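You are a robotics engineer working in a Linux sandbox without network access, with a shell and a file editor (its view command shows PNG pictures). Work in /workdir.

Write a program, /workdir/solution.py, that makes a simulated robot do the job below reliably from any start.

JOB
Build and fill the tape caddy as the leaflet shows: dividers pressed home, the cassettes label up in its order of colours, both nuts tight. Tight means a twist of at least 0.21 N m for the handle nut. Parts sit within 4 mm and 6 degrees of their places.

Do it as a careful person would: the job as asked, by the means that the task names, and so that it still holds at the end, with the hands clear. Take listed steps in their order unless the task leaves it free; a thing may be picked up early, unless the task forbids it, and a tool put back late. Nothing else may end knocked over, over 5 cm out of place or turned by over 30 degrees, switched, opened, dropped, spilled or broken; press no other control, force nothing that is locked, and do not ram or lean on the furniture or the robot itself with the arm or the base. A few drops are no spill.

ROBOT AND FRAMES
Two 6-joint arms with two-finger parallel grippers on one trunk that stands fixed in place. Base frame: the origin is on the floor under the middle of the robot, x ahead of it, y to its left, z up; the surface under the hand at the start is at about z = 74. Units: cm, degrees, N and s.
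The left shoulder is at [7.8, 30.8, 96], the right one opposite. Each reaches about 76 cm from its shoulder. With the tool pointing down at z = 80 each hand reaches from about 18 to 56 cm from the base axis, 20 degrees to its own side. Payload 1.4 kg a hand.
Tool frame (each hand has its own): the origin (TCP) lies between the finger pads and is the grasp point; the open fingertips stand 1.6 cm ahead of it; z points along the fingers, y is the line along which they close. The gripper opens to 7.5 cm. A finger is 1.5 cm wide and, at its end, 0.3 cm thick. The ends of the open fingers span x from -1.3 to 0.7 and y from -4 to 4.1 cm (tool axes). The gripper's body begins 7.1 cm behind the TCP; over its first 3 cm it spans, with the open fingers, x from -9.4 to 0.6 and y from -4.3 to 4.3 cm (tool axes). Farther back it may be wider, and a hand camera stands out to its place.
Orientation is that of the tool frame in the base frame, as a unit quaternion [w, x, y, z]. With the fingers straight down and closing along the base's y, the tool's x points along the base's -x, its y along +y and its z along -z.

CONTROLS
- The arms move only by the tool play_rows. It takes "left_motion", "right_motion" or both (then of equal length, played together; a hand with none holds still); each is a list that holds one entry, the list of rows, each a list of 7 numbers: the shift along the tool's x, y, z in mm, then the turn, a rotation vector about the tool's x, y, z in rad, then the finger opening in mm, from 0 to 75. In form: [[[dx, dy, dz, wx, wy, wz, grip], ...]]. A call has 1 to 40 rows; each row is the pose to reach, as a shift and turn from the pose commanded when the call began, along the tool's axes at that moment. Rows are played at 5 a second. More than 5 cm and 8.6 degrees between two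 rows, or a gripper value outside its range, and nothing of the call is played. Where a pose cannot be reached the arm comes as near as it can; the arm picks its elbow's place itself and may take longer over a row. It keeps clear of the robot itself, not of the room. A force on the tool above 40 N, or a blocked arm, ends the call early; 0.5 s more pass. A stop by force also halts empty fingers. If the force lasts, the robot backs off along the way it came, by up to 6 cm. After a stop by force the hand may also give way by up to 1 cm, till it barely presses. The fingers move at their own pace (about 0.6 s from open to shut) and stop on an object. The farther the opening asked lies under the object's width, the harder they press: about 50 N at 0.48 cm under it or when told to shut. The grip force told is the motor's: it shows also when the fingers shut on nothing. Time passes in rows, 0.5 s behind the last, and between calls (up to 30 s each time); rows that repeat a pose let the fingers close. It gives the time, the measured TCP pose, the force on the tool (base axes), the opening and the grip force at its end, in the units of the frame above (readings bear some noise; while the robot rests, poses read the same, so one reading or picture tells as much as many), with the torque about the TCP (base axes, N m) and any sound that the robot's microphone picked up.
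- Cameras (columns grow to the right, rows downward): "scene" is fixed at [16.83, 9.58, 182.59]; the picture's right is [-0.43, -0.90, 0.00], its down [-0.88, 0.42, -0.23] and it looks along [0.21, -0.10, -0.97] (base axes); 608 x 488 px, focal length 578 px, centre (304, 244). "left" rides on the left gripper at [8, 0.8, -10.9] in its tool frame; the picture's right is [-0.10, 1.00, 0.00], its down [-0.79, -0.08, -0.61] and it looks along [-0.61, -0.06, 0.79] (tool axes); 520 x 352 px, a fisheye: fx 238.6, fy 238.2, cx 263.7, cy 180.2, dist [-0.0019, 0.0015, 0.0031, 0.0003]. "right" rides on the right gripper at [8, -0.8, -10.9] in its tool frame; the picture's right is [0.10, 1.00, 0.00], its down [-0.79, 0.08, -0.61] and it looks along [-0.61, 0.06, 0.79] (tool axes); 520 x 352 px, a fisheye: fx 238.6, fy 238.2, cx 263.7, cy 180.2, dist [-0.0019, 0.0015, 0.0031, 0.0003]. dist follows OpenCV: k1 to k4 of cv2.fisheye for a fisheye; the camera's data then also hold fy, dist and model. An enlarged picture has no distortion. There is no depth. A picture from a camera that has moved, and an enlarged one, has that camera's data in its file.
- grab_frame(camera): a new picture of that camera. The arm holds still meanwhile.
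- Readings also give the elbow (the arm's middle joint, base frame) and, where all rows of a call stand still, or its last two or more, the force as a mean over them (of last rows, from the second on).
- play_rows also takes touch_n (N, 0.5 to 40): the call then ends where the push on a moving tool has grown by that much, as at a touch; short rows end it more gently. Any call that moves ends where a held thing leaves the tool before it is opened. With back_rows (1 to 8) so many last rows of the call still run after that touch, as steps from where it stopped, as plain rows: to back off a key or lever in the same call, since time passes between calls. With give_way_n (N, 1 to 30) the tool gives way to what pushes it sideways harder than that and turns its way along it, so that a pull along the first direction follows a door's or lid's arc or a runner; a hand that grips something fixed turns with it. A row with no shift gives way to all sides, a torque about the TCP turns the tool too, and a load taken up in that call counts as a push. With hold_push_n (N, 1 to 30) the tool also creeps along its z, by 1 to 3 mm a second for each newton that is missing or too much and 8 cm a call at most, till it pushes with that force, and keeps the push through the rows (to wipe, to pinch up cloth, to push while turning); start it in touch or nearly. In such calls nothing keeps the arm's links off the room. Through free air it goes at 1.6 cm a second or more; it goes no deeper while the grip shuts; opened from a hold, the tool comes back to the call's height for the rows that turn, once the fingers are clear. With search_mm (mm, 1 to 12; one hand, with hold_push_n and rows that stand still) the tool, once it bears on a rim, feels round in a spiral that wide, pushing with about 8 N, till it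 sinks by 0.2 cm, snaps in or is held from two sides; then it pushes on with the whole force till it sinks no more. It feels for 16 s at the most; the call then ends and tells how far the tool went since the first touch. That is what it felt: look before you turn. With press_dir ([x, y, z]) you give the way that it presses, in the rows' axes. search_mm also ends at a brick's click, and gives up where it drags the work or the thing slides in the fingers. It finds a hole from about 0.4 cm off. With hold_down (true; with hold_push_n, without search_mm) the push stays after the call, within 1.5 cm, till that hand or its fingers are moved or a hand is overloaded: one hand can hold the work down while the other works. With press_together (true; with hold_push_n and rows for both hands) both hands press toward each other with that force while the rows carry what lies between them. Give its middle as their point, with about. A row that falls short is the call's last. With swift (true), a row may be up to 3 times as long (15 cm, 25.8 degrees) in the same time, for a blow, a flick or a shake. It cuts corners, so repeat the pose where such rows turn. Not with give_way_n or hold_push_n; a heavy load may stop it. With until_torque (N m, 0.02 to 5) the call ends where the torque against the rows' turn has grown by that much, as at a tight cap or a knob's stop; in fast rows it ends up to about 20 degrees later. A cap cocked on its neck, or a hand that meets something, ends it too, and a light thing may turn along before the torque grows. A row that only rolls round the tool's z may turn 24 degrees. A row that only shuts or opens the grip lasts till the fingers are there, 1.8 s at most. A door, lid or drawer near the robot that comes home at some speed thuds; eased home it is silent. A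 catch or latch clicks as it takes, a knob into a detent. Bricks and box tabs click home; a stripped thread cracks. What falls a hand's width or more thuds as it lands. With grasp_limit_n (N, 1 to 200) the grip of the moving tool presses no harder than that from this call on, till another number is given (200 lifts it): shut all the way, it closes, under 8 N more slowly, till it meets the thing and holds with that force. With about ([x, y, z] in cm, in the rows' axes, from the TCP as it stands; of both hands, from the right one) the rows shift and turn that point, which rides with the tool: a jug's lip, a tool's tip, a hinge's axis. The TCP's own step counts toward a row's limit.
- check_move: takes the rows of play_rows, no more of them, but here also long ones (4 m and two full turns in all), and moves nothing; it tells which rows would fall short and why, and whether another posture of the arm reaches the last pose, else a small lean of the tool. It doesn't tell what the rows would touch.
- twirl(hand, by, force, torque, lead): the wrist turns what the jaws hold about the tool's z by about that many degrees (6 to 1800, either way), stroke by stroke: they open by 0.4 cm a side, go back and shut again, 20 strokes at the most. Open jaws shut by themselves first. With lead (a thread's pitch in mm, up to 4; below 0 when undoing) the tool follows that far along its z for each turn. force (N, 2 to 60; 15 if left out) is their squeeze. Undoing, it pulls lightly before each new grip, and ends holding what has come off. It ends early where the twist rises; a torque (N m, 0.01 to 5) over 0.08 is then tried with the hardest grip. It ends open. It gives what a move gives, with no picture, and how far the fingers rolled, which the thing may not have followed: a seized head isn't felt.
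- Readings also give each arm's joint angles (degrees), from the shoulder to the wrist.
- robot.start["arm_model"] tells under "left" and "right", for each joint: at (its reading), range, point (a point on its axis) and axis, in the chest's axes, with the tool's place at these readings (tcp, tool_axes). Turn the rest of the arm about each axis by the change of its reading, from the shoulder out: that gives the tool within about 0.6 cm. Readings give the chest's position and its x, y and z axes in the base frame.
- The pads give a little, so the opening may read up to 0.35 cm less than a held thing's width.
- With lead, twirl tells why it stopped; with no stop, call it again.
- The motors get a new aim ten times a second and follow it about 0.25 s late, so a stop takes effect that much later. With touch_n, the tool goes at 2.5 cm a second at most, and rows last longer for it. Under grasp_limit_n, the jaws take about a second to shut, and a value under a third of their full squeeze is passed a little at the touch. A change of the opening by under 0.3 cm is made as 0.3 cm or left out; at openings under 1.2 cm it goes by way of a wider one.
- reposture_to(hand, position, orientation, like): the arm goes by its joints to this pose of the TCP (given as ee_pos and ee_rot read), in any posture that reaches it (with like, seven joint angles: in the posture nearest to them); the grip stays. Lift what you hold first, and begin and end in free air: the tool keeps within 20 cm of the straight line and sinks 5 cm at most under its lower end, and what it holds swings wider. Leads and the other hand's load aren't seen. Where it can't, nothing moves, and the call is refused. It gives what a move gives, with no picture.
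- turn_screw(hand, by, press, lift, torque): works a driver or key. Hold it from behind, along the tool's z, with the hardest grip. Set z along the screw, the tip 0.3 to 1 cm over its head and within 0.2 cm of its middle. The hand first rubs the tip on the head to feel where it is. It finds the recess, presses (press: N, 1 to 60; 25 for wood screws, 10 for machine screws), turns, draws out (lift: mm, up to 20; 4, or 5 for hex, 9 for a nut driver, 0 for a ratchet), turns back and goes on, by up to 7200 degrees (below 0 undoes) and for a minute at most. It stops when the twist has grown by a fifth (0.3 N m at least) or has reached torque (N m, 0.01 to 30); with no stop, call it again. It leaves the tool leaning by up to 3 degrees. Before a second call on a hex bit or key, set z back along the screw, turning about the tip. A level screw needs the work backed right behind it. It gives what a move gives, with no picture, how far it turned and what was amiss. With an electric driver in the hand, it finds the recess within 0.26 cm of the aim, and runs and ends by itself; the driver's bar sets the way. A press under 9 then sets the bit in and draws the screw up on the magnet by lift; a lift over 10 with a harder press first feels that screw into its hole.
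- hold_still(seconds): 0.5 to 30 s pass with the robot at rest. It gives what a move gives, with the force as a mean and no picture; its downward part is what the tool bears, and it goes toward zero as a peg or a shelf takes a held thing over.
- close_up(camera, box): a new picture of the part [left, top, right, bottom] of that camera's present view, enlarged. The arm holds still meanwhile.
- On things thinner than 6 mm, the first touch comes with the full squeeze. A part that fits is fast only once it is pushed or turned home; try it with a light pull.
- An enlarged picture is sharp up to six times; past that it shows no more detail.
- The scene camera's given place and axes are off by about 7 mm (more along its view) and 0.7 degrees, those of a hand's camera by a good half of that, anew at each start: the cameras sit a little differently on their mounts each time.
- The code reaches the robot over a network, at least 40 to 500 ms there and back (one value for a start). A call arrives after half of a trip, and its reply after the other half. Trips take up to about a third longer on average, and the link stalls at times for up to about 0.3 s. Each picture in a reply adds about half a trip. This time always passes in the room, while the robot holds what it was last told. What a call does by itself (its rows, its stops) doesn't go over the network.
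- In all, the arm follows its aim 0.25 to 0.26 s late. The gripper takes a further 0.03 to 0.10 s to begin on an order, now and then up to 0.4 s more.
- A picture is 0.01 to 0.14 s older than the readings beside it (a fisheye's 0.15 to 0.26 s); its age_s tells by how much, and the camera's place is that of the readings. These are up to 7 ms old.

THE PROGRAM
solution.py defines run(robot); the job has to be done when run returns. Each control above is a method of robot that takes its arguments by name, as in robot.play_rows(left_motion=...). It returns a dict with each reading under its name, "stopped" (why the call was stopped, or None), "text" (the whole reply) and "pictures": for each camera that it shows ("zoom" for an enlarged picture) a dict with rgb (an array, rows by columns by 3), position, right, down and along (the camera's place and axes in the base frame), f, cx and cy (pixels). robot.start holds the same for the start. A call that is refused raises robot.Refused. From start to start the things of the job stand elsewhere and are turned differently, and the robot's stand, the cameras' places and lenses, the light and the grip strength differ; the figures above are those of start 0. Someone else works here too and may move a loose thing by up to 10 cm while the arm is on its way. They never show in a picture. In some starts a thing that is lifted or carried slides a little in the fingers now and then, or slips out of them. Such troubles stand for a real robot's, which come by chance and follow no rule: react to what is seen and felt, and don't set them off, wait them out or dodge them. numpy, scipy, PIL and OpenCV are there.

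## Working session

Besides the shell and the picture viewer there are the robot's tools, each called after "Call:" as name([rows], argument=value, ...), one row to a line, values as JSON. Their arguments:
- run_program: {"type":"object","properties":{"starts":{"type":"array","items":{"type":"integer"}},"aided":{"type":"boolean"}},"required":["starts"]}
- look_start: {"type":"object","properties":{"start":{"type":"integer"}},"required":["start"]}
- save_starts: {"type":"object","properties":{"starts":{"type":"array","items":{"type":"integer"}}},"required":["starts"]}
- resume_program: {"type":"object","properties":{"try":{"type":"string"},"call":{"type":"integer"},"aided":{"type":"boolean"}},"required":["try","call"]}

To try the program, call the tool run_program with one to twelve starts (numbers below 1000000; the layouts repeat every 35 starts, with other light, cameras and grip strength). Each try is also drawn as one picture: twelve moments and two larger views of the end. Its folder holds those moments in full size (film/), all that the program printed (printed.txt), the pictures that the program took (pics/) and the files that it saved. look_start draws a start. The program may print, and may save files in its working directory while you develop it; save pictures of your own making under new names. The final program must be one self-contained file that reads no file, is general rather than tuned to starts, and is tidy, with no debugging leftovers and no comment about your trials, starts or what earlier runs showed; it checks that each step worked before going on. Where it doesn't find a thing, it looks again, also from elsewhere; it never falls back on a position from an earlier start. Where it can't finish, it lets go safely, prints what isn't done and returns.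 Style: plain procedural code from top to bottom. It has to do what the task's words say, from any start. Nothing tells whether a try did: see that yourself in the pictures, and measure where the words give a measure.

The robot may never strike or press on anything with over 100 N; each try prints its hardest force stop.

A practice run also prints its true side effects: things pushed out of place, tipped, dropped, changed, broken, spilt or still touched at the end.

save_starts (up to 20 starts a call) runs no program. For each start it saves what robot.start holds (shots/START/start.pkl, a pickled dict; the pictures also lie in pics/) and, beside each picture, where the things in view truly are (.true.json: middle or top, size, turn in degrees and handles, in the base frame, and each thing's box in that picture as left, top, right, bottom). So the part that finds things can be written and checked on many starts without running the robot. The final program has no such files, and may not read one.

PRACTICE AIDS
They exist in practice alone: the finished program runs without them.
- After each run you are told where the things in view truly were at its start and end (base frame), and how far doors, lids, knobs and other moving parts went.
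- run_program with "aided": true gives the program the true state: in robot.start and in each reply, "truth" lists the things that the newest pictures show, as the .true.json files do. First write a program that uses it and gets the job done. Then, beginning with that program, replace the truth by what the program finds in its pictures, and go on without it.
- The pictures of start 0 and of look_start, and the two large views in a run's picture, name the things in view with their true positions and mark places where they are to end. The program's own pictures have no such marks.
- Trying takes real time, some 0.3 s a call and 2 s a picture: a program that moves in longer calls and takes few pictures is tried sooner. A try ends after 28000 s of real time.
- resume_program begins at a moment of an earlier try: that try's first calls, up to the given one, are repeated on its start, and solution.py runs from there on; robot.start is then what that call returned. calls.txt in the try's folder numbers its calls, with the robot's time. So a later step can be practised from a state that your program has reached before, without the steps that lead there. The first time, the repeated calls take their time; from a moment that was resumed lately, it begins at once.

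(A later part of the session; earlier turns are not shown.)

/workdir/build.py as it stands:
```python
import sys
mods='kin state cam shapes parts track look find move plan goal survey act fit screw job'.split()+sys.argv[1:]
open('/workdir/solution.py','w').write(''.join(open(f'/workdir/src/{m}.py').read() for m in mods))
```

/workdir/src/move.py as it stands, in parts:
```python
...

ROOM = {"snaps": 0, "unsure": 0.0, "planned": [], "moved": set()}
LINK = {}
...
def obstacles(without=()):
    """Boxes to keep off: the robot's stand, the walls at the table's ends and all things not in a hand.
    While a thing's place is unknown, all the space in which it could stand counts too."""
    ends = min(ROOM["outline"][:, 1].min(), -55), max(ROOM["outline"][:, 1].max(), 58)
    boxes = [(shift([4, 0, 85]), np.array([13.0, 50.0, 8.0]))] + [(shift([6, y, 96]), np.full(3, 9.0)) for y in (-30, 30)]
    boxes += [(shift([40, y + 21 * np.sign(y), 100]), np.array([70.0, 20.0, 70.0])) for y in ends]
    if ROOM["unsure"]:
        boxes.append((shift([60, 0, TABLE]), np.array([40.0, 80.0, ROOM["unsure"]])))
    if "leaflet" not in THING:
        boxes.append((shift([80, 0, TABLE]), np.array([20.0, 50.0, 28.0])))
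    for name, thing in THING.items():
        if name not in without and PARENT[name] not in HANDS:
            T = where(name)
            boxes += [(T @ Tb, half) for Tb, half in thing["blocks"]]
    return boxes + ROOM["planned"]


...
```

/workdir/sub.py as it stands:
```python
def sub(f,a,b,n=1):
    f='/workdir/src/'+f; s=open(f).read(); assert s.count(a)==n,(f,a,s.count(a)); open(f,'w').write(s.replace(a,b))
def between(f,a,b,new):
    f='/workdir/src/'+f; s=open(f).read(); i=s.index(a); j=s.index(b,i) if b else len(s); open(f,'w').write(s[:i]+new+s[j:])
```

```bash
cd /workdir && cat src/look.py src/survey.py
```

```text
# ---------------------------------------------------------------- looking

def log(*words):
    pass


def keep(*words):
    pass


def dump(*words):
    pass


def checkpoint(*words):
    pass


def adopt(pic, camera):
    """Tie a new picture to the filter; a hand camera's place tells that arm's joint readings."""
    if camera in HANDS:
        note_joints(camera, inverse(camera, camera_pose(pic) @ inv(ARM[camera]["mount"]))[0])
    return dict(pic, camera=camera)


def surroundings(pic, without=()):
    """All known solids near a picture's field of view, in the camera's frame."""
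    view = inv(where(pic["camera"] + " camera"))
    pic["up"] = view[:3, 2]
    solids = [pair for hand in HANDS for pair in arm_solids(hand, hand != pic["camera"])]
    for name, thing in THING.items():
        if name not in without:
            solids += spread_out(thing["shape"], where(name))
    h, w = pic["rgb"].shape[:2]
    corners = rays(pic, np.array([[0, 0], [w, 0], [0, h], [w, h]], float))
    axis = unit(corners.mean(0))
    opening = np.arccos((corners @ axis).min())
    near = []
    for T, s in solids:
        T = view @ T
        dist = np.linalg.norm(T[:3, 3])
        if dist < s["reach"] or np.arccos(T[:3, 3] @ axis / dist) < opening + np.arcsin(s["reach"] / dist) + 0.1:
            near.append((T, s))
    return near


def picture_noise(name, T):
    """What one picture cannot tell about a thing's pose: mostly its distance, and more so for a small thing."""
    size = 2 * THING[name]["shape"][0]["reach"]
    sight = inv(T)[:3, 3]
    cov = variances(0.008, 0.03 + 1.2 / size)
    cov[:3, :3] += np.outer(sight, sight) * (0.015 / size) ** 2
    return cov


def riders(name):
    return [n for n in THING if PARENT[n] == name]


def fit_thing(pic, name, extra=None):
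    """Match a thing in a picture near where the filter expects it, without yet believing the result.
    With extra uncertainty, what rides on the thing is matched along with it."""
    T0, H, cov = relative(pic["camera"] + " camera", name)
    cov, family = cov + picture_noise(name, T0), [] if extra is None else riders(name)
    before, others = cov if extra is None else cov + extra, surroundings(pic, [name] + family)
    shape = THING[name]["shape"] + [dict(s, T=T) for n in family for T, s in spread_out(THING[n]["shape"], VALUE[n])]
    T, after, share, count = match(pic, T0, before, lambda T, step: edge_samples(pic, T, shape, others, step))
    change = offset(T0, T)
    return dict(H=H, before=before, after=after, change=change, share=share, count=count, extra=extra,
                surprise=change @ np.linalg.solve(cov, change))


def believe(fit):
    update_filter(fit["H"], fit["before"], fit["change"], fit["after"])


def corners_of(name):
    thing = THING[name]
    signs = np.array(np.meshgrid([-1, 1], [-1, 1], [-1, 1])).reshape(3, -1).T
    return apply(where(name), np.vstack([apply(T, signs * half) for T, half in thing["blocks"]]))


def snapshot(camera, points=None, border=8):
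    """A new picture: the camera's whole view, or an enlarged one of the part that holds the points."""
    robot = LINK["robot"]
    if points is not None:
        lens = ARM[camera]["lens"] if camera in HANDS else ROOM["lens"]
        h, w = lens["rgb"].shape[:2]
        P = apply(inv(where(camera + " camera")), points)
        uv = project(lens, P[P[:, 2] > 1])
        if len(uv):
            low, high = np.clip(uv.min(0) - border, 0, [w, h]), np.clip(uv.max(0) + border, 0, [w, h])
            middle, half = (low + high) / 2, np.maximum((high - low) / 2, w / 13)
            frame_box = np.clip(np.r_[middle - half, middle + half], 0, [w, h, w, h]).astype(int)
            if (high - low).min() > 4 and half.max() < (150 if camera in HANDS else 280):
                return adopt(robot.close_up(camera=camera, box=frame_box.tolist())["pictures"]["zoom"], camera)
    return adopt(robot.grab_frame(camera=camera)["pictures"][camera], camera)


FINGER_OUTER = [(0.6, y, z) for y, z in ((4.18, 0.6), (4.29, 0), (4.43, -0.8), (4.69, -1.6), (5.11, -2.6), (5.94, -4.6))]
FINGER_INNER = [(x, 3.75, z) for x, z in ((-4.33, -3.8), (-3.72, -3), (-3.07, -2), (-2.44, -1), (-1.85, 0))]
FINGER_TIP = [(0.6, 3.86, 1.54), (0.6, 3.88, 1.54)]


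def calibrate_mount(hand, pics):
    """Find where the camera sits from the open fingers' outline in the mean of several pictures."""
    pic = {key: pics[0][key] for key in ("f", "fy", "cx", "cy", "dist")}
    pic["rgb"] = np.mean([p["rgb"] for p in pics], 0)
    X, tangent, edge = [], [], []
    for s in (-1, 1):
        for chain in (FINGER_OUTER, FINGER_INNER, FINGER_TIP):
            for a, b in zip(np.array(chain) * [1, s, 1], np.array(chain[1:]) * [1, s, 1]):
                X += [a + (b - a) * k for k in (0.17, 0.5, 0.83)]
                tangent += [s * unit(b - a)] * 3
                edge += [len(edge)] * 3

    def sample(T, step):
        P = apply(T, X)
        along = unit(project(pic, apply(T, np.array(X) + 0.01 * np.array(tangent))) - project(pic, P))
        return dict(X=np.array(X), across=along[:, ::-1] * [1, -1], change=np.full((len(X), 3), 3 ** -0.5),
                    known=np.ones(len(X), bool), edge=np.array(edge), dist=np.linalg.norm(P, axis=1))

    T0, H, cov = relative(hand + " camera", hand)
    cov = cov + variances(0.04, 0.6)
    T, after, share, _ = match(pic, T0, cov, sample)
    log("mount", hand, share, T[:3, 3], T0[:3, 3])
    if share > 0.6:
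        update_filter(H, cov, offset(T0, T), after)
    return share > 0.6


def share_seen(hand, C, points, hidden=()):
    """The share of the points that the hand's camera would see from the pose C."""
    mount, held = VALUE[hand + " camera"], ARM[hand]["held"]
    own = spread_out(hand_shape(round(ARM[hand]["grip"] / 10 if held is None else ARM[hand]["gap"], 1)), inv(mount))
    own += spread_out(THING[held]["shape"][:1], inv(mount) @ VALUE[held]) if held else []
    solids = arm_solids(other(hand)) + [pair for name, thing in THING.items() if name not in (*hidden, held)
                                        for pair in spread_out(thing["shape"][:1], where(name))]
    P = apply(inv(C), points)
    seen = in_view(ARM[hand]["lens"], project(ARM[hand]["lens"], P), 12) & (cast(0 * UP, unit(P), own)[1] < 0)
    return np.mean(seen & (cast(C[:3, 3], unit(points - C[:3, 3]), solids)[0] > np.linalg.norm(P, axis=1) - 0.4))


def find_view(hand, points, distances, liking=None, hidden=(), slopes=(28, 85)):
    """A posture from which the hand's camera sees the points well, or None. liking(sight) adds a cost."""
    rng, n = RANDOM, 5000
    target = (points.min(0) + points.max(0)) / 2
    az, slope = rng.uniform(0, 2 * np.pi, n), rng.uniform(*slopes, n) * DEG
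    sight = -np.column_stack([np.cos(slope) * np.cos(az), np.cos(slope) * np.sin(az), np.sin(slope)])
    right = unit(np.cross(sight, rng.standard_normal((n, 3))))
    aim = Rotation.from_rotvec(np.column_stack([rng.uniform(-24, -8, n), rng.uniform(-10, 10, n), np.zeros(n)]) * DEG)
    C = pose(np.stack([right, np.cross(sight, right), sight], -1) @ aim.as_matrix(),
             target - sight * rng.uniform(*distances, (n, 1)))
    q, room = solve(hand, C @ inv(VALUE[hand + " camera"]))
    cost = travel(ARM[hand]["joints"], q) / 60 + (liking(sight) if liking else 0) + 0.1 * np.maximum(12 - room, 0)
    order = np.flatnonzero(room > 4)
    order = order[np.argsort(cost[order])][:400]
    order = order[posture_gap(hand, q[order], obstacles()) > 2.5] if len(order) else order
    best = (np.inf, None)
    for k in order[:50]:
        if cost[k] > best[0]:
            break
        seen = share_seen(hand, C[k], points, hidden)
        if cost[k] + 6 * (1 - seen) < best[0] and seen > 0.3:
            best = (cost[k] + 6 * (1 - seen), q[k])
    return best[1]


def take_view(hand, points, distances, **options):
    """Bring a hand's camera to where it sees the points; the other arm makes way if need be. Tells whether it did."""
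    for retry in (False, True):
        if not retry or park(other(hand)):
            q = find_view(hand, points, distances, **options)
            if q is not None and reach(hand, q):
                return True
    return False


# Where on an end face its mark lies, and two places beside the mark.
MARKED = dict(divider=(DOWEL, 1.0, 2.55), upright=(DOWEL, 1.0, 2.55), cassette=(2.7, 3.9, 4.7))


def read_ends(pic, name):
    """Find which face of a divider or an upright has the dowel holes, and make that its bottom, or which face of
    a cassette has the label, and make that its top. A clearer view overrules an earlier one."""
    kind = THING[name]["kind"]
    if kind not in MARKED or PARENT[name] == "base":
        return
    T, solids, labelled = relative(pic["camera"] + " camera", name)[0], surroundings(pic, [name]), kind == "cassette"
    for side in (-1, 1):
        P = apply(T, [[(dx, s * y + dy, side * SIZE[kind][2] / 2) for dx in (-0.1, 0, 0.1) for dy in (-0.1, 0, 0.1)]
                      for y in MARKED[kind] for s in (-1, 1)])
        dist, uv = np.linalg.norm(P, axis=-1), project(pic, P)
        facing = -side * unit(P[0, 4]) @ T[:3, 2]
        seen = in_view(pic, uv[:, 4], 4) & (cast(0 * UP, unit(P[:, 4]), solids)[0] > dist[:, 4] - 0.3)
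        if facing < 0.5 or facing * pic["f"] / dist.mean() < 10:
            continue
        rgb = pick_pixels(smooth(pic, 0.8), uv).mean(1)
        light = 1 / (rgb.min(1) + 10) if labelled else rgb.sum(1)
        ratios = [2 * light[k] / (light[k + 2] + light[k + 4]) for k in (0, 1) if seen[k::2].all()]
        marked = bool(ratios) and max(ratios) < 0.75
        plain = bool(ratios) and min(ratios) > 0.92 and (not labelled or likeness(pick_pixels(tones(pic), uv[seen]), name).mean() > 0.3)
        clarity = facing * len(ratios) * (1.5 if marked else plain)
        log("holes", name, side, facing, np.array(ratios), marked, plain, THING[name].get("oriented"))
        if clarity > THING[name].get("oriented", 0.7):
            if marked == ((side > 0) != labelled):
                log("FLIP", name)
                turn_block(name, FLIP)
            THING[name]["oriented"] = min(clarity, 1.4)
            return


def read_nut(pic, name):
    """Turn a nut's pose over if the picture shows its collar on the other side."""
    plain = fit_thing(pic, name)
    if PARENT[name] != "base" and plain["share"] < 0.75 and plain["count"] > 35:
        shares = []
        for _ in range(2):
            shares.append(fit_thing(pic, name, slack(name, 0.4, 4))["share"])
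            turn_block(name, FLIP)
        log("nut sides", name, np.array(shares))
        if shares[1] > max(shares[0] + 0.15, 0.65):
            log("FLIP", name)
            turn_block(name, FLIP)


def slack(name, cm, degrees):
    """The covariance, in its own axes, with which a thing may have slid in the fingers or on the table."""
    if PARENT[name] not in HANDS:
        return level_cov(where(name), cm, degrees)
    A = adjoint(inv(VALUE[name]))
    return A @ variances([cm, 0.02 * cm, cm], [0.1 * degrees, degrees, 0.1 * degrees]) @ A.T


def vanished(pic, name):
    """Whether the bare table shows where a thing should be."""
    P = apply(relative(pic["camera"] + " camera", name)[0], skin(THING[name]["kind"])[0])
    P = P + 0.25 * (P.mean(0) - P)
    uv, depth = project(pic, P), cast(0 * UP, unit(P), surroundings(pic, [name]))[0]
    seen = (P[:, 2] > 2) & in_view(pic, uv, 4) & (depth > np.linalg.norm(P, axis=1))
    return seen.mean() > 0.4 and np.mean(likeness(pick_pixels(tones(pic), uv[seen]), "table") > 0.5) > 0.4


def track(pic, name):
    """Update a thing from a picture, searching wider if it isn't quite where it was expected.
    Gives True if it was found, False if it is not there and None if the picture can't tell."""
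    fit = near = fit_thing(pic, name)
    good = 0.68 if name in FIXTURES else 0.78
    if fit["count"] < 12:
        return False if vanished(pic, name) else None
    for cm, degrees in ((0.4, 4), (1.3, 12)):
        strained = fit["surprise"] > 30 and fit["extra"] is None
        if (fit["share"] < good or strained) and PARENT[name] != "base":
            wider = fit_thing(pic, name, slack(name, cm, degrees))
            gain = (wider["share"] - 0.3) * wider["count"] - (fit["share"] - 0.3) * fit["count"]
            if wider["share"] > 0.6 and wider["count"] > 15 and gain > (-1 if strained else 5 + 0.1 * fit["count"]):
                fit = wider
    log("track", pic["camera"], name, "share", fit["share"], fit["count"], "surprise", fit["surprise"],
        fit["change"] * [1, 1, 1, 57, 57, 57], "" if fit["extra"] is None else "WIDE")
    if name in FIXTURES and (fit["share"] < 0.55 and fit["count"] > 30 or fit["extra"] is not None and fit["surprise"] > 150):
        return False
    if fit["share"] < 0.5:
        return False if fit["count"] > 25 and fit["share"] < 0.4 or vanished(pic, name) else None
    if name in FIXTURES and fit["surprise"] < 20 and near["surprise"] < 30 and near["share"] > 0.5:
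        fit = near
    if fit["extra"] is not None:
        loosen(name, fit["extra"])
    believe(fit)
    return True


def look(camera, names, points=None, border=10, neighbours=False, ends=False):
    """Take a picture of the things and update them, and if asked all others in it. Gives track's verdicts."""
    pic = snapshot(camera, np.vstack([corners_of(name) for name in names]) if points is None else points, border)
    dump(pic, names)
    for name in names:
        if ends and THING[name]["kind"] == "nut":
            read_nut(pic, name)
    verdicts = {name: track(pic, name) for name in names}
    view = inv(where(camera + " camera"))
    for name in [n for n in THING if neighbours and n not in names and n != "leaflet"]:
        P = apply(view, where(name)[:3, 3])
        if P[2] > 3 and np.linalg.norm(P) < 42 and in_view(pic, project(pic, P), 5):
            verdicts[name] = track(pic, name)
    for name in verdicts:
        if ends and verdicts[name]:
            read_ends(pic, name)
    keep(pic, list(verdicts))
    return verdicts


# ---------------------------------------------------------------- the survey

DIVIDERS = ["divider %d" % k for k in range(1, 7)]
UPRIGHTS, NUTS = ["upright 1", "upright 2"], ["nut 1", "nut 2"]
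LOOSE = ["leaflet", "base", "rack", "handle", "bottle"] + UPRIGHTS + DIVIDERS + NUTS


def find_missing(camera, names):
    """Look for those of the things whose place is unknown. Tells whether all are known now."""
    if any(name not in THING for name in names):
        pic, failed = snapshot(camera), set()
        map_table(pic)
        for name in names:
            if name not in THING and name.split()[0] not in failed and not find_in(pic, name):
                failed.add(name.split()[0])
        keep(pic, list(THING))
    return all(name in THING for name in names)


def step_aside(hand):
    """Swing an arm to where it hides least of the table from the scene camera."""
    x, y = np.meshgrid(np.arange(27, 70, 3.0), np.arange(-50, 52, 3.0))
    P = np.column_stack([x.ravel(), y.ravel(), np.full(x.size, TABLE + 1)])
    eye, now = where("scene camera")[:3, 3], ARM[hand]["joints"]
    q = np.radians(RANDOM.uniform([-125, -35, 85, 60, 90, 0], [-20, 15, 130, 80, 90, 0], (60, 6)))
    swing_out = PARK + np.multiply.outer(np.linspace(0.1, 1, 10), q - PARK)
    q = q[(posture_gap(hand, swing_out, obstacles()).min(0) > 2.5) & (tool_at(hand, q)[:, 2, 2] < -0.8)]
    cost = travel(now, q) / 3000
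    for k, posture in enumerate(q):
        ARM[hand]["joints"] = posture
        cost[k] += np.mean(cast(eye, unit(P - eye), arm_solids(hand))[1] >= 0)
    ARM[hand]["joints"] = now
    return any(go(hand, posture) for posture in q[np.argsort(cost)[:3]])


def nearer_hand(point):
    return HANDS[int(point[1] < 0)]


def unlike(sights):
    """A cost for lines of sight that are near earlier ones."""
    return lambda sight: sum(3 * np.exp(-np.sum((sight - earlier) ** 2, 1) / 0.3) for earlier in sights)


def sight_line(hand, point):
    return unit(point - where(hand + " camera")[:3, 3])


def view_from_above(hand, point, sights):
    patch = point + np.array([(x, y, 0) for x in (-7, 0, 7) for y in (-7, 0, 7)])
    there = take_view(hand, patch, (26, 36), liking=unlike(sights), hidden=list(THING), slopes=(40, 88))
    sights.append(sight_line(hand, point))
    return there


def confirm(name, camera):
    """Look at a part that was just found from another side too, and drop the find if it doesn't hold."""
    sights = [sight_line(camera, where(name)[:3, 3])]
    for hand in sorted(HANDS, key=lambda hand: hand != nearer_hand(where(name)[:3, 3])):
        if not ARM[hand]["held"] and take_view(hand, corners_of(name), (20, 32), liking=unlike(sights), hidden=[name]):
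            verdict = look(hand, [name], border=40, ends=True)[name]
            log("confirm", name, verdict)
            if verdict is False:
                del THING[name]
            if verdict is not None:
                break
    return name in THING


def search(names):
    """Look for things with every camera, from more and more places; for a lost part, first where it was last
    seen. Tells whether all were found."""
    before, near, sights = ROOM["unsure"], LAST_SEEN.get(names[0]), []
    ROOM["unsure"] = max(before, 11.0)
    spots = [np.array([x, y, TABLE]) for x in (58, 34) for y in (0, 25, -25, 45, -45)]
    if near is None:
        spots = [None] + spots[:3] + [None] + spots[3:] + [None] + spots[::-1]
    else:
        spots = [near, near, None, near, near, None] + sorted(spots, key=lambda p: np.linalg.norm(p - near)) + [near] * 3
    for k, spot in enumerate(spots):
        if all(name in THING for name in names):
            break
        if spot is None:
            camera = "scene"
            for hand in HANDS * (k > 2):
                step_aside(hand)
        else:
            camera = nearer_hand(spot) if k % 2 == 0 or abs(spot[1]) > 15 else other(nearer_hand(spot))
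            camera = other(camera) if ARM[camera]["held"] else camera
            if not view_from_above(camera, spot, sights if spot is near else []):
                continue
        if find_missing(camera, names) and near is not None:
            confirm(names[0], camera)
    ROOM["unsure"] = before
    return all(name in THING for name in names)


def relocate(name):
    """Find the base or the rack, with all that rides on it, wherever it was pushed to."""
    old, extra, sights, ROOM["unsure"] = VALUE[name], slack(name, 2.0, 8), [], 17.0
    steps = [(shift([x, y, 0]), angle * DEG) for x in range(-8, 9, 4) for y in range(-8, 9, 4) for angle in (-20, 0, 20)]
    for k, camera in enumerate(("scene", "scene") + HANDS * 2):
        for hand in HANDS * (k == 1):
            step_aside(hand)
        if camera in HANDS and not view_from_above(camera, old[:3, 3] * [1, 1, 0] + TABLE * UP, sights):
            continue
        pic, fits = snapshot(camera, corners_of(name), 200 if camera in HANDS else 65), []
        for step, angle in steps:
            VALUE[name] = step @ about(old[:3, 3], angle) @ old
            fits.append((fit_thing(pic, name, extra), VALUE[name]))
        marks = [fit["share"] * min(fit["count"] / 60, 1) for fit, _ in fits]
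        log("RELOCATE", name, camera, np.sort(marks)[::-1][:12])
        if max(marks) > 0.62:
            fit, VALUE[name] = fits[np.argmax(marks)]
            loosen(name, extra)
            believe(fit)
            keep(pic, [name])
            break
        VALUE[name] = old
    ROOM["unsure"] = 0.0
    ROOM["moved"].discard(name)


def calibrate(hand):
    """Learn an arm's true geometry by looking at the base from several sides."""
    pics, sights, good = [], [], 0
    for _ in range(9):
        if good == 5 or not take_view(hand, corners_of("base"), (32, 42) if good < 2 else (24, 36),
                                      liking=unlike(sights), hidden=["base"]):
            continue
        sights.append(sight_line(hand, where("base")[:3, 3]))
        pics.append(snapshot(hand))
        fit = fit_thing(pics[-1], "base")
        if fit["share"] < 0.6:
            fit = max(fit, *[fit_thing(pics[-1], "base", variances(cm, 2 * cm)) for cm in (1.0, 2.5)], key=lambda f: f["share"])
        log("calibrate", hand, fit["share"], fit["count"], fit["surprise"], fit["change"] * [1, 1, 1, 57, 57, 57])
        if fit["share"] > 0.5:
            believe(fit)
            good += 1
            if good == 3:
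                find_missing(hand, LOOSE)
        keep(pics[-1], ["base"])
    return bool(pics) and calibrate_mount(hand, pics) and good >= 3


def read_colours(pic, spots, hidden):
    """The colours at seven groups of points, each colour once, or None if the picture leaves doubt."""
    P = apply(inv(where(pic["camera"] + " camera")), spots)
    uv, dist = project(pic, P), np.linalg.norm(P, axis=-1)
    depth = cast(0 * UP, unit(P).reshape(-1, 3), surroundings(pic, [hidden]))[0].reshape(dist.shape)
    seen, tone = in_view(pic, uv, 3) & (depth > dist - 0.5), pick_pixels(tones(pic), uv)
    if seen.sum(1).min() < 3:
        return None
    distance = np.array([[np.median(np.linalg.norm((t[s] - TONE[c][0]) / TONE[c][1] * [1, 1, 0.5], axis=1))
                          for c in COLOURS] for t, s in zip(tone, seen)])
    order = linear_sum_assignment(distance)[1]
    log("colours", hidden, [COLOURS[k] for k in order], distance[range(7), order], np.sort(distance)[:, 1])
    return [COLOURS[k] for k in order] if (distance.argmin(1) == order).all() and distance[range(7), order].max() < 2.5 else None


def colours_on(name, spots):
    """Read a row of colours on a thing, with the scene camera or else from nearer."""
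    for camera in ("scene", "left", "right", "left", "right", "left"):
        flat = apply(where(name), spots.reshape(-1, 3))
        if camera in HANDS and not take_view(camera, flat[::5], (22, 42), hidden=[name],
                                             slopes=(20, 60) if name == "leaflet" else (55, 88)):
            continue
        pic = snapshot(camera, flat, 25)
        found = track(pic, name) and read_colours(pic, apply(where(name), spots), name)
        keep(pic, [name])
        if found:
            return found
    return None


def survey():
    """Find all things, calibrate both arms and read the colours. Gives the leaflet's order, or None."""
    ROOM.update(lens=LINK["robot"].start["pictures"]["scene"], unsure=11.0)
    map_table(adopt(ROOM["lens"], "scene"))
    for hand in HANDS:
        step_aside(hand)
    find_missing("scene", LOOSE)
    if not search(["leaflet", "base"]):
        return None
    for hand in HANDS:
        if not calibrate(hand) and not calibrate(hand):
            return None
    search(LOOSE)
    patch = np.array([(x, side * y, 0) for x in (-0.3, 0, 0.3) for y in (3.8, 4.3, 4.8) for side in (-1, 1)])
    drawn = np.array([[MIDDLE + PITCH * (k - 3), 0, 0] + patch for k in range(7)])
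    order = colours_on("leaflet", PANEL + 0.518 * drawn[..., [2, 0, 1]] * [1, -1, 1])
    racked = "rack" in THING and colours_on("rack", np.array([slot + 3.45 * UP + patch for slot in RACK_SLOTS]))
    for colour, slot in zip(racked or (), RACK_SLOTS):
        add_thing(colour, shift(slot), variances([0.1, 0.15, 0.03], [0.1, 1.0, 0.7]), "rack")
        THING[colour]["oriented"], THING["rack"]["shape"] = 0.7, THING["rack"]["shape"][:1]
    ROOM["unsure"] = 0.0
    return order if racked else None
```

```bash
cd /workdir && export OMP_NUM_THREADS=1 OPENBLAS_NUM_THREADS=1 && python - <<'E'
from sub import *
sub('move.py','ROOM = {"snaps": 0, "unsure": 0.0, "planned": [], "moved": set()}','ROOM = {"snaps": 0, "unsure": 0.0, "moved": set()}')
sub('move.py','return boxes + ROOM["planned"]','return boxes')
E
python build.py devrun devjob && python lint.py | head -30
```

```text
unused globals: ['os']
BAD CALL line 474
BAD CALL line 465
long lines [959, 1261, 1424, 1620, 2562, 2756, 2757, 2769, 2787, 2789, 2790] lines 2818
```

Call:
run_program(starts=[3,14,15,16])

```text
start 3: the program ran to its end; ended at 2672 s after 1682 calls; force stops 0; side effects: none; picture: runs/027_start3/film.png
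truly, at the start (base frame, cm): caddy base middle [50.0, -1.0, 81.7], turned -90.0 degrees; caddy upright middle [40.1, -27.3, 79.2], turned 140.0 degrees; caddy upright middle [43.6, -52.3, 79.2], turned -58.0 degrees; caddy handle middle [35.1, 0.1, 74.8], turned 71.0 degrees; head cleaner bottle middle [46.2, -30.3, 77.7], turned 162.0 degrees; green cassette middle [40.5, 28.1, 78.0], turned -113.0 degrees; red cassette middle [44.4, 37.2, 78.0], turned -113.0 degrees; blue cassette middle [37.9, 22.1, 78.0], turned -113.0 degrees; yellow cassette middle [41.8, 31.2, 78.0], turned -113.0 degrees; purple cassette middle [45.7, 40.3, 78.0], turned -113.0 degrees; orange cassette middle [39.2, 25.1, 78.0], turned -113.0 degrees; black cassette middle [43.1, 34.2, 78.0], turned -113.0 degrees; tape divider middle [35.8, -19.0, 74.7], turned 74.0 degrees; tape divider middle [56.4, -27.3, 74.7], turned -132.0 degrees; tape divider middle [44.1, -38.0, 74.7], turned -79.0 degrees; tape divider middle [65.1, -25.4, 74.7], turned -16.0 degrees
truly, at the end (base frame, cm): caddy base middle [49.0, 7.7, 81.7], turned -97.0 degrees; caddy upright middle [50.7, 22.0, 81.2], turned 83.0 degrees; caddy upright middle [47.7, -1.9, 81.2], turned -97.0 degrees; caddy handle middle [49.2, 10.1, 87.3], turned -97.0 degrees; head cleaner bottle middle [47.2, -5.9, 78.4], turned -10.0 degrees; green cassette middle [50.5, 19.9, 79.4], turned -97.0 degrees; red cassette middle [50.0, 16.7, 79.4], turned -97.0 degrees; blue cassette middle [49.5, 13.4, 79.4], turned -97.0 degrees; yellow cassette middle [49.2, 10.0, 79.4], turned -97.0 degrees; purple cassette middle [48.8, 6.7, 79.4], turned -97.0 degrees; orange cassette middle [48.4, 3.4, 79.4], turned -97.0 degrees; black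 cassette middle [48.0, -0.1, 79.4], turned -97.0 degrees; handle nut middle [47.8, -1.9, 88.8], turned -92.0 degrees; handle nut middle [50.7, 22.0, 88.8], turned -141.0 degrees; tape holder middle [41.1, 31.7, 75.2], turned -117.0 degrees

start 14: the program ran to its end; ended at 2677 s after 1793 calls; force stops 0; side effects: none; picture: runs/027_start14/film.png
truly, at the start (base frame, cm): caddy base middle [46.9, -1.3, 81.7], turned 94.0 degrees; caddy upright middle [41.3, -22.5, 79.2], turned 125.0 degrees; caddy upright middle [34.3, -31.7, 79.2], turned 124.0 degrees; caddy handle middle [31.0, -5.2, 74.8], turned -88.0 degrees; head cleaner bottle middle [57.4, -41.8, 77.7], turned -111.0 degrees; green cassette middle [28.8, 24.0, 78.0], turned -84.0 degrees; red cassette middle [27.8, 33.8, 78.0], turned -84.0 degrees; blue cassette middle [29.5, 17.4, 78.0], turned -84.0 degrees; yellow cassette middle [28.5, 27.3, 78.0], turned -84.0 degrees; purple cassette middle [27.4, 37.1, 78.0], turned -84.0 degrees; orange cassette middle [29.2, 20.7, 78.0], turned -84.0 degrees; black cassette middle [28.1, 30.5, 78.0], turned -84.0 degrees; tape divider middle [63.4, -24.5, 74.7], turned 179.0 degrees; tape divider middle [39.6, -49.4, 74.7], turned -51.0 degrees; tape divider middle [55.9, -34.4, 74.7], turned 78.0 degrees; tape divider middle [46.6, -40.5, 74.7], turned 37.0 degrees
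truly, at the end (base frame, cm): caddy base middle [46.9, -1.2, 81.7], turned 95.0 degrees; caddy upright middle [46.1, 8.4, 81.2], turned 95.0 degrees; caddy upright middle [48.0, -15.7, 81.2], turned 95.0 degrees; caddy handle middle [47.1, -3.6, 87.3], turned 95.0 degrees; head cleaner bottle middle [45.8, 12.3, 78.4], turned -21.0 degrees; green cassette middle [47.9, -13.8, 79.4], turned 95.0 degrees; red cassette middle [47.6, -10.3, 79.4], turned -85.0 degrees; blue cassette middle [47.3, -7.0, 79.4], turned -85.0 degrees; yellow cassette middle [47.1, -3.7, 79.4], turned -86.0 degrees; purple cassette middle [46.8, -0.3, 79.4], turned -86.0 degrees; orange cassette middle [46.4, 3.0, 79.4], turned -85.0 degrees; black cassette middle [46.4, 6.4, 79.4], turned -85.0 degrees; tape divider middle [46.4, 4.7, 77.9], turned 94.0 degrees; tape divider middle [47.7, -12.0, 77.9], turned 94.0 degrees; tape divider middle [46.9, -2.0, 77.9], turned -86.0 degrees; tape divider middle [47.5, -8.6, 77.9], turned -85.0 degrees

start 15: the program ran to its end; ended at 2569 s after 1700 calls; force stops 0; side effects: none; picture: runs/027_start15/film.png
truly, at the start (base frame, cm): caddy base middle [48.7, -0.4, 81.7], turned -86.0 degrees; caddy upright middle [47.3, -41.1, 79.2], turned -173.0 degrees; caddy upright middle [45.6, -28.8, 79.2], turned 28.0 degrees; caddy handle middle [33.5, 2.3, 74.8], turned -90.0 degrees; head cleaner bottle middle [31.1, -35.0, 77.7], turned 20.0 degrees; green cassette middle [40.1, 29.0, 78.0], turned -107.0 degrees; red cassette middle [42.9, 38.5, 78.0], turned -107.0 degrees; blue cassette middle [38.2, 22.7, 78.0], turned -107.0 degrees; yellow cassette middle [41.0, 32.2, 78.0], turned -107.0 degrees; purple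 cassette middle [43.9, 41.7, 78.0], turned -107.0 degrees; orange cassette middle [39.2, 25.9, 78.0], turned -107.0 degrees; black cassette middle [42.0, 35.3, 78.0], turned -107.0 degrees; tape divider middle [61.9, -22.7, 74.7], turned 53.0 degrees; tape divider middle [53.0, -23.7, 74.7], turned -36.0 degrees; tape divider middle [39.4, -36.8, 74.7], turned 21.0 degrees; tape divider middle [35.6, -46.5, 74.7], turned -23.0 degrees
truly, at the end (base frame, cm): caddy base middle [48.5, -0.4, 81.7], turned -87.0 degrees; caddy upright middle [49.1, -10.0, 81.2], turned -87.0 degrees; caddy upright middle [47.8, 14.0, 81.2], turned 93.0 degrees; caddy handle middle [48.3, 1.9, 87.3], turned -87.0 degrees; head cleaner bottle middle [49.1, -14.0, 78.4], turned 56.0 degrees; green cassette middle [47.8, 12.0, 79.4], turned -87.0 degrees; red cassette middle [47.9, 8.7, 79.4], turned -87.0 degrees; blue cassette middle [48.1, 5.4, 79.4], turned -87.0 degrees; yellow cassette middle [48.3, 1.9, 79.4], turned -87.0 degrees; purple cassette middle [48.5, -1.4, 79.4], turned -87.0 degrees; orange cassette middle [48.8, -4.8, 79.4], turned -87.0 degrees; black cassette middle [48.9, -8.1, 79.4], turned -87.0 degrees; tape divider middle [48.3, 3.6, 77.9], turned 93.0 degrees; tape divider middle [48.5, 0.3, 77.9], turned -87.0 degrees; tape divider middle [48.8, -6.4, 77.9], turned 94.0 degrees; tape divider middle [48.6, -3.1, 77.9], turned -87.0 degrees

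start 16: the program ran to its end; ended at 8527 s after 2142 calls; force stops 0; side effects: tc holder was pushed out of place; picture: runs/027_start16/film.png
truly, at the start (base frame, cm): caddy base middle [50.0, -1.0, 81.7], turned -90.0 degrees; caddy upright middle [37.4, -22.9, 79.2], turned -87.0 degrees; caddy upright middle [69.2, -21.8, 79.2], turned 179.0 degrees; caddy handle middle [37.7, -6.7, 74.8], turned -93.0 degrees; head cleaner bottle middle [63.2, 1.0, 77.7], turned -155.0 degrees; green cassette middle [44.3, 26.1, 78.0], turned -90.0 degrees; red cassette middle [44.4, 36.0, 78.0], turned -90.0 degrees; blue cassette middle [44.3, 19.5, 78.0], turned -90.0 degrees; yellow cassette middle [44.4, 29.4, 78.0], turned -90.0 degrees; purple cassette middle [44.4, 39.3, 78.0], turned -90.0 degrees; orange cassette middle [44.3, 22.8, 78.0], turned -90.0 degrees; black cassette middle [44.4, 32.7, 78.0], turned -90.0 degrees; tape divider middle [65.5, -40.1, 74.7], turned 116.0 degrees; tape divider middle [50.3, -27.0, 74.7], turned 10.0 degrees; tape divider middle [35.1, -34.4, 74.7], turned 140.0 degrees; tape divider middle [59.6, -23.6, 74.7], turned 167.0 degrees
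truly, at the end (base frame, cm): caddy base middle [57.7, 24.6, 82.5], turned -42.0 degrees; caddy upright middle [37.4, -22.9, 79.2], turned -87.0 degrees; caddy upright middle [69.2, -21.8, 79.2], turned 179.0 degrees; caddy handle middle [37.7, -6.7, 74.8], turned -93.0 degrees; head cleaner bottle middle [68.5, 5.7, 77.7], turned 89.0 degrees; green cassette middle [38.1, 41.9, 78.0], turned -59.0 degrees; red cassette middle [32.9, 50.5, 78.0], turned -59.0 degrees; blue cassette middle [41.4, 36.5, 78.0], turned -58.0 degrees; yellow cassette middle [36.4, 44.7, 78.0], turned -59.0 degrees; purple cassette middle [31.1, 53.3, 78.0], turned -58.0 degrees; orange cassette middle [39.6, 39.3, 78.0], turned -58.0 degrees; black cassette middle [34.7, 47.6, 78.0], turned -59.0 degrees; tape divider middle [65.5, -40.1, 74.7], turned 116.0 degrees; tape divider middle [52.4, 29.5, 78.3], turned -42.0 degrees; tape divider middle [35.1, -34.4, 74.7], turned 140.0 degrees; tape divider middle [49.9, 31.7, 78.1], turned -42.0 degrees
LEFT ['divider 1', 'divider 4', 'divider 6']
```

```bash
cd /workdir; for s in 3 14 15 16; do echo == $s; grep -E "SETBACK|BLOCKED|LOST|FAILED|LEFT|CRASH|ODD|ANCHOR|ADRIFT|NO ROUTE|FLIP|SHIFTED|RELOCATE|confirm|ASIDE|SHUT|not workable|ORDER|STROKE" runs/027_start$s/log.txt | grep -v "'heard': 'snap'" | cut -c1-170 | head -60; done
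```

```text
== 3
[46 92s 12] ORDER ['green', 'red', 'blue', 'yellow', 'purple', 'orange', 'black'] missing []
[49 99s 13] FLIP divider 5
[83 157s 20] LOST divider 5
[83 157s 20] SETBACK pick
[89 167s 22] FLIP divider 5
[89 167s 22] confirm divider 5 True
[148 258s 28] SHIFTED base
[149 262s 28] SETBACK fit
[150 262s 36] RELOCATE base scene [0.59 0.59 0.59 0.48 0.47 0.47 0.47 0.47 0.46 0.46 0.44 0.44]
[153 280s 45] RELOCATE base scene [0.89 0.89 0.89 0.89 0.89 0.89 0.89 0.89 0.89 0.54 0.54 0.53]
[156 294s 46] SHIFTED rack
[157 294s 46] SETBACK fit
[158 294s 55] RELOCATE rack scene [0.82 0.82 0.82 0.82 0.82 0.82 0.82 0.82 0.82 0.82 0.82 0.82]
[261 464s 64] FLIP divider 6
[588 973s 90] SHUT IN nut 2
[588 973s 91] ASIDE PLAN nut 2 [('left', 2.9, [31.5, 10.5, 74.8])]
[860 1356s 109] ASIDE [0.03 0.29]
[860 1356s 109] BLOCKED red 0.432
[898 1405s 113] play_rows ODD {'stopped': 'stopped in row 7 (left hand): the held thing left the tool; the commanded pose is now the measured one'}
[900 1407s 113] LOST blue
[900 1407s 113] SETBACK pick
[906 1416s 115] confirm blue True
[997 1532s 124] BLOCKED yellow 0.602
[1276 1908s 148] STROKE right 140 -0.906 [-0.42  0.    1.31]
[1487 2293s 155] STROKE left 200 -0.996 [-0.09  0.    1.25]
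== 14
[45 75s 11] ORDER ['green', 'red', 'blue', 'yellow', 'purple', 'orange', 'black'] missing []
[49 81s 12] FLIP divider 5
[81 132s 18] FLIP divider 3
[116 186s 20] play_rows ODD {'stopped': 'stopped in row 7 (left hand): the held thing left the tool; the commanded pose is now the measured one'}
[118 188s 20] LOST divider 5
[118 188s 20] SETBACK pick
[124 197s 22] confirm divider 5 True
[167 251s 25] FLIP divider 6
[264 395s 37] FLIP divider 4
[419 632s 50] FLIP divider 2
[952 1376s 90] play_rows ODD {'stopped': 'stopped in row 8 (left hand): the held thing left the tool; the commanded pose is now the measured one'}
[954 1378s 90] LOST purple
[954 1378s 90] SETBACK pick
[960 1387s 92] confirm purple True
[1102 1564s 102] SETBACK fit
[1171 1653s 108] play_rows ODD {'stopped': 'stopped in row 6 (left hand): the held thing left the tool; the commanded pose is now the measured one'}
[1173 1655s 108] NO ROUTE left
[1173 1655s 108] LOST black
[1179 1664s 109] confirm black True
[1326 1860s 120] STROKE left 160 -0.966 [-0.46  0.    1.37]
[1547 2245s 128] STROKE right 200 -0.996 [-0.49  0.    1.4 ]
[1767 2640s 136] BLOCKED bottle 0.469
== 15
[12 8s 5] FLIP divider 2
[58 98s 13] ORDER ['green', 'red', 'blue', 'yellow', 'purple', 'orange', 'black'] missing []
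[62 108s 14] FLIP divider 5
[155 242s 23] BLOCKED divider 5 0.63
[561 850s 59] LOST upright 1
[566 862s 61] confirm upright 1 True
[605 920s 63] BLOCKED divider 2 1.09
[626 945s 64] BLOCKED divider 2 1.2
[636 959s 65] BLOCKED divider 2 1.02
[903 1324s 79] BLOCKED red 0.777
[1298 1822s 105] BLOCKED nut 2 0.517
[1323 1850s 107] STROKE left 200 -0.996 [-0.09  0.    1.25]
[1503 2198s 113] STROKE right 200 -0.996 [-0.49  0.    1.4 ]
== 16
[53 88s 11] ORDER ['green', 'red', 'blue', 'yellow', 'purple', 'orange', 'black'] missing []
[56 94s 12] FLIP divider 5
[69 116s 14] play_rows ODD {'stopped': 'stopped in row 22 (right hand): the held thing left the tool; the commanded pose is now the measured one'}
[72 122s 14] NO ROUTE right
[72 122s 14] LOST divider 5
[76 125s 16] FLIP divider 5
[78 131s 17] confirm divider 5 True
[223 345s 28] BLOCKED divider 3 1.23
[250 380s 29] FLIP divider 2
[328 498s 36] SHIFTED base
[329 498s 45] RELOCATE base scene [0.38 0.35 0.35 0.34 0.33 0.33 0.33 0.3  0.28 0.27 0.25 0.25]
[333 520s 54] RELOCATE base scene [0.15 0.14 0.14 0.13 0.13 0.13 0.12 0.12 0.12 0.12 0.12 0.12]
[335 534s 62] RELOCATE base left [0.25 0.19 0.18 0.17 0.16 0.16 0.15 0.15 0.15 0.14 0.14 0.14]
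[339 553s 71] RELOCATE base left [0.17 0.16 0.15 0.14 0.14 0.14 0.14 0.13 0.13 0.13 0.13 0.13]
[344 575s 73] SHIFTED base
[345 575s 73] SHIFTED rack
[345 575s 73] LOST bottle
[345 575s 73] SETBACK pick
[347 575s 74] SHIFTED base
[348 575s 74] SHIFTED rack
[349 575s 83] RELOCATE base scene [0.17 0.15 0.15 0.15 0.15 0.14 0.14 0.14 0.13 0.13 0.13 0.13]
[352 596s 91] RELOCATE base scene [0.15 0.13 0.13 0.13 0.12 0.12 0.12 0.12 0.12 0.12 0.11 0.11]
[355 610s 99] RELOCATE base left [0.16 0.16 0.15 0.15 0.15 0.14 0.14 0.14 0.14 0.14 0.14 0.13]
[359 629s 107] RELOCATE base left [0.17 0.16 0.16 0.15 0.14 0.14 0.14 0.14 0.14 0.13 0.13 0.13]
[361 642s 115] RELOCATE base right [0.16 0.15 0.14 0.13 0.13 0.13 0.13 0.12 0.12 0.12 0.12 0.12]
[362 642s 123] RELOCATE rack scene [0.66 0.54 0.54 0.54 0.54 0.54 0.43 0.4  0.4  0.32 0.29 0.26]
[373 682s 126] confirm bottle True
[376 688s 128] SHIFTED base
[376 688s 128] SETBACK pick
[378 688s 128] SHIFTED base
[379 688s 137] RELOCATE base scene [0.21 0.19 0.18 0.17 0.17 0.16 0.16 0.15 0.15 0.15 0.14 0.14]
[382 710s 145] RELOCATE base scene [0.15 0.14 0.14 0.13 0.13 0.13 0.13 0.12 0.12 0.12 0.11 0.11]
[384 722s 153] RELOCATE base left [0.19 0.16 0.16 0.15 0.15 0.15 0.14 0.14 0.12 0.12 0.12 0.12]
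[387 738s 162] RELOCATE base left [0.27 0.18 0.18 0.17 0.17 0.17 0.16 0.16 0.16 0.16 0.16 0.16]
[391 759s 171] RELOCATE base right [0.19 0.19 0.17 0.17 0.17 0.16 0.14 0.14 0.14 0.14 0.14 0.13]
[395 776s 172] SHIFTED base
[395 776s 172] SETBACK pick
[397 776s 173] SHIFTED base
[398 776s 181] RELOCATE base scene [0.17 0.16 0.16 0.16 0.15 0.15 0.15 0.14 0.14 0.14 0.14 0.14]
[401 796s 190] RELOCATE base scene [0.15 0.15 0.14 0.14 0.14 0.13 0.12 0.12 0.12 0.12 0.12 0.11]
[403 808s 198] RELOCATE base left [0.17 0.16 0.16 0.16 0.16 0.16 0.16 0.15 0.15 0.14 0.14 0.14]
[407 830s 206] RELOCATE base right [0.18 0.18 0.16 0.15 0.15 0.15 0.15 0.15 0.14 0.14 0.14 0.13]
[411 849s 214] RELOCATE base left [0.18 0.17 0.17 0.17 0.17 0.16 0.15 0.15 0.14 0.14 0.14 0.14]
[414 866s 222] RELOCATE base right [0.21 0.19 0.18 0.18 0.17 0.16 0.15 0.15 0.15 0.15 0.14 0.14]
[418 883s 224] SHIFTED base
[418 883s 224] SETBACK pick
[420 883s 225] SHIFTED base
[421 883s 233] RELOCATE base scene [0.17 0.16 0.16 0.15 0.14 0.14 0.14 0.14 0.14 0.14 0.14 0.14]
[424 900s 241] RELOCATE base scene [0.14 0.14 0.13 0.13 0.13 0.13 0.13 0.13 0.13 0.12 0.12 0.12]
[426 913s 248] RELOCATE base left [0.22 0.22 0.22 0.22 0.19 0.18 0.18 0.17 0.17 0.16 0.16 0.15]
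[429 930s 257] RELOCATE base right [0.24 0.21 0.2  0.18 0.18 0.17 0.17 0.16 0.16 0.15 0.15 0.15]
[431 942s 266] RELOCATE base left [0.18 0.17 0.17 0.17 0.16 0.16 0.16 0.16 0.16 0.16 0.16 0.15]
[435 962s 267] SHIFTED base
[435 962s 267] SETBACK pick
[437 962s 268] SHIFTED base
[438 962s 276] RELOCATE base scene [0.19 0.17 0.16 0.16 0.15 0.15 0.15 0.15 0.15 0.14 0.14 0.14]
[441 982s 284] RELOCATE base scene [0.15 0.14 0.14 0.14 0.14 0.13 0.13 0.13 0.13 0.12 0.12 0.12]
[443 994s 292] RELOCATE base left [0.19 0.16 0.15 0.15 0.15 0.14 0.14 0.14 0.13 0.12 0.12 0.12]
[446 1011s 300] RELOCATE base left [0.18 0.17 0.16 0.16 0.16 0.15 0.15 0.15 0.14 0.14 0.14 0.14]
[450 1033s 308] RELOCATE base right [0.18 0.17 0.17 0.17 0.16 0.16 0.16 0.15 0.15 0.15 0.15 0.14]
```

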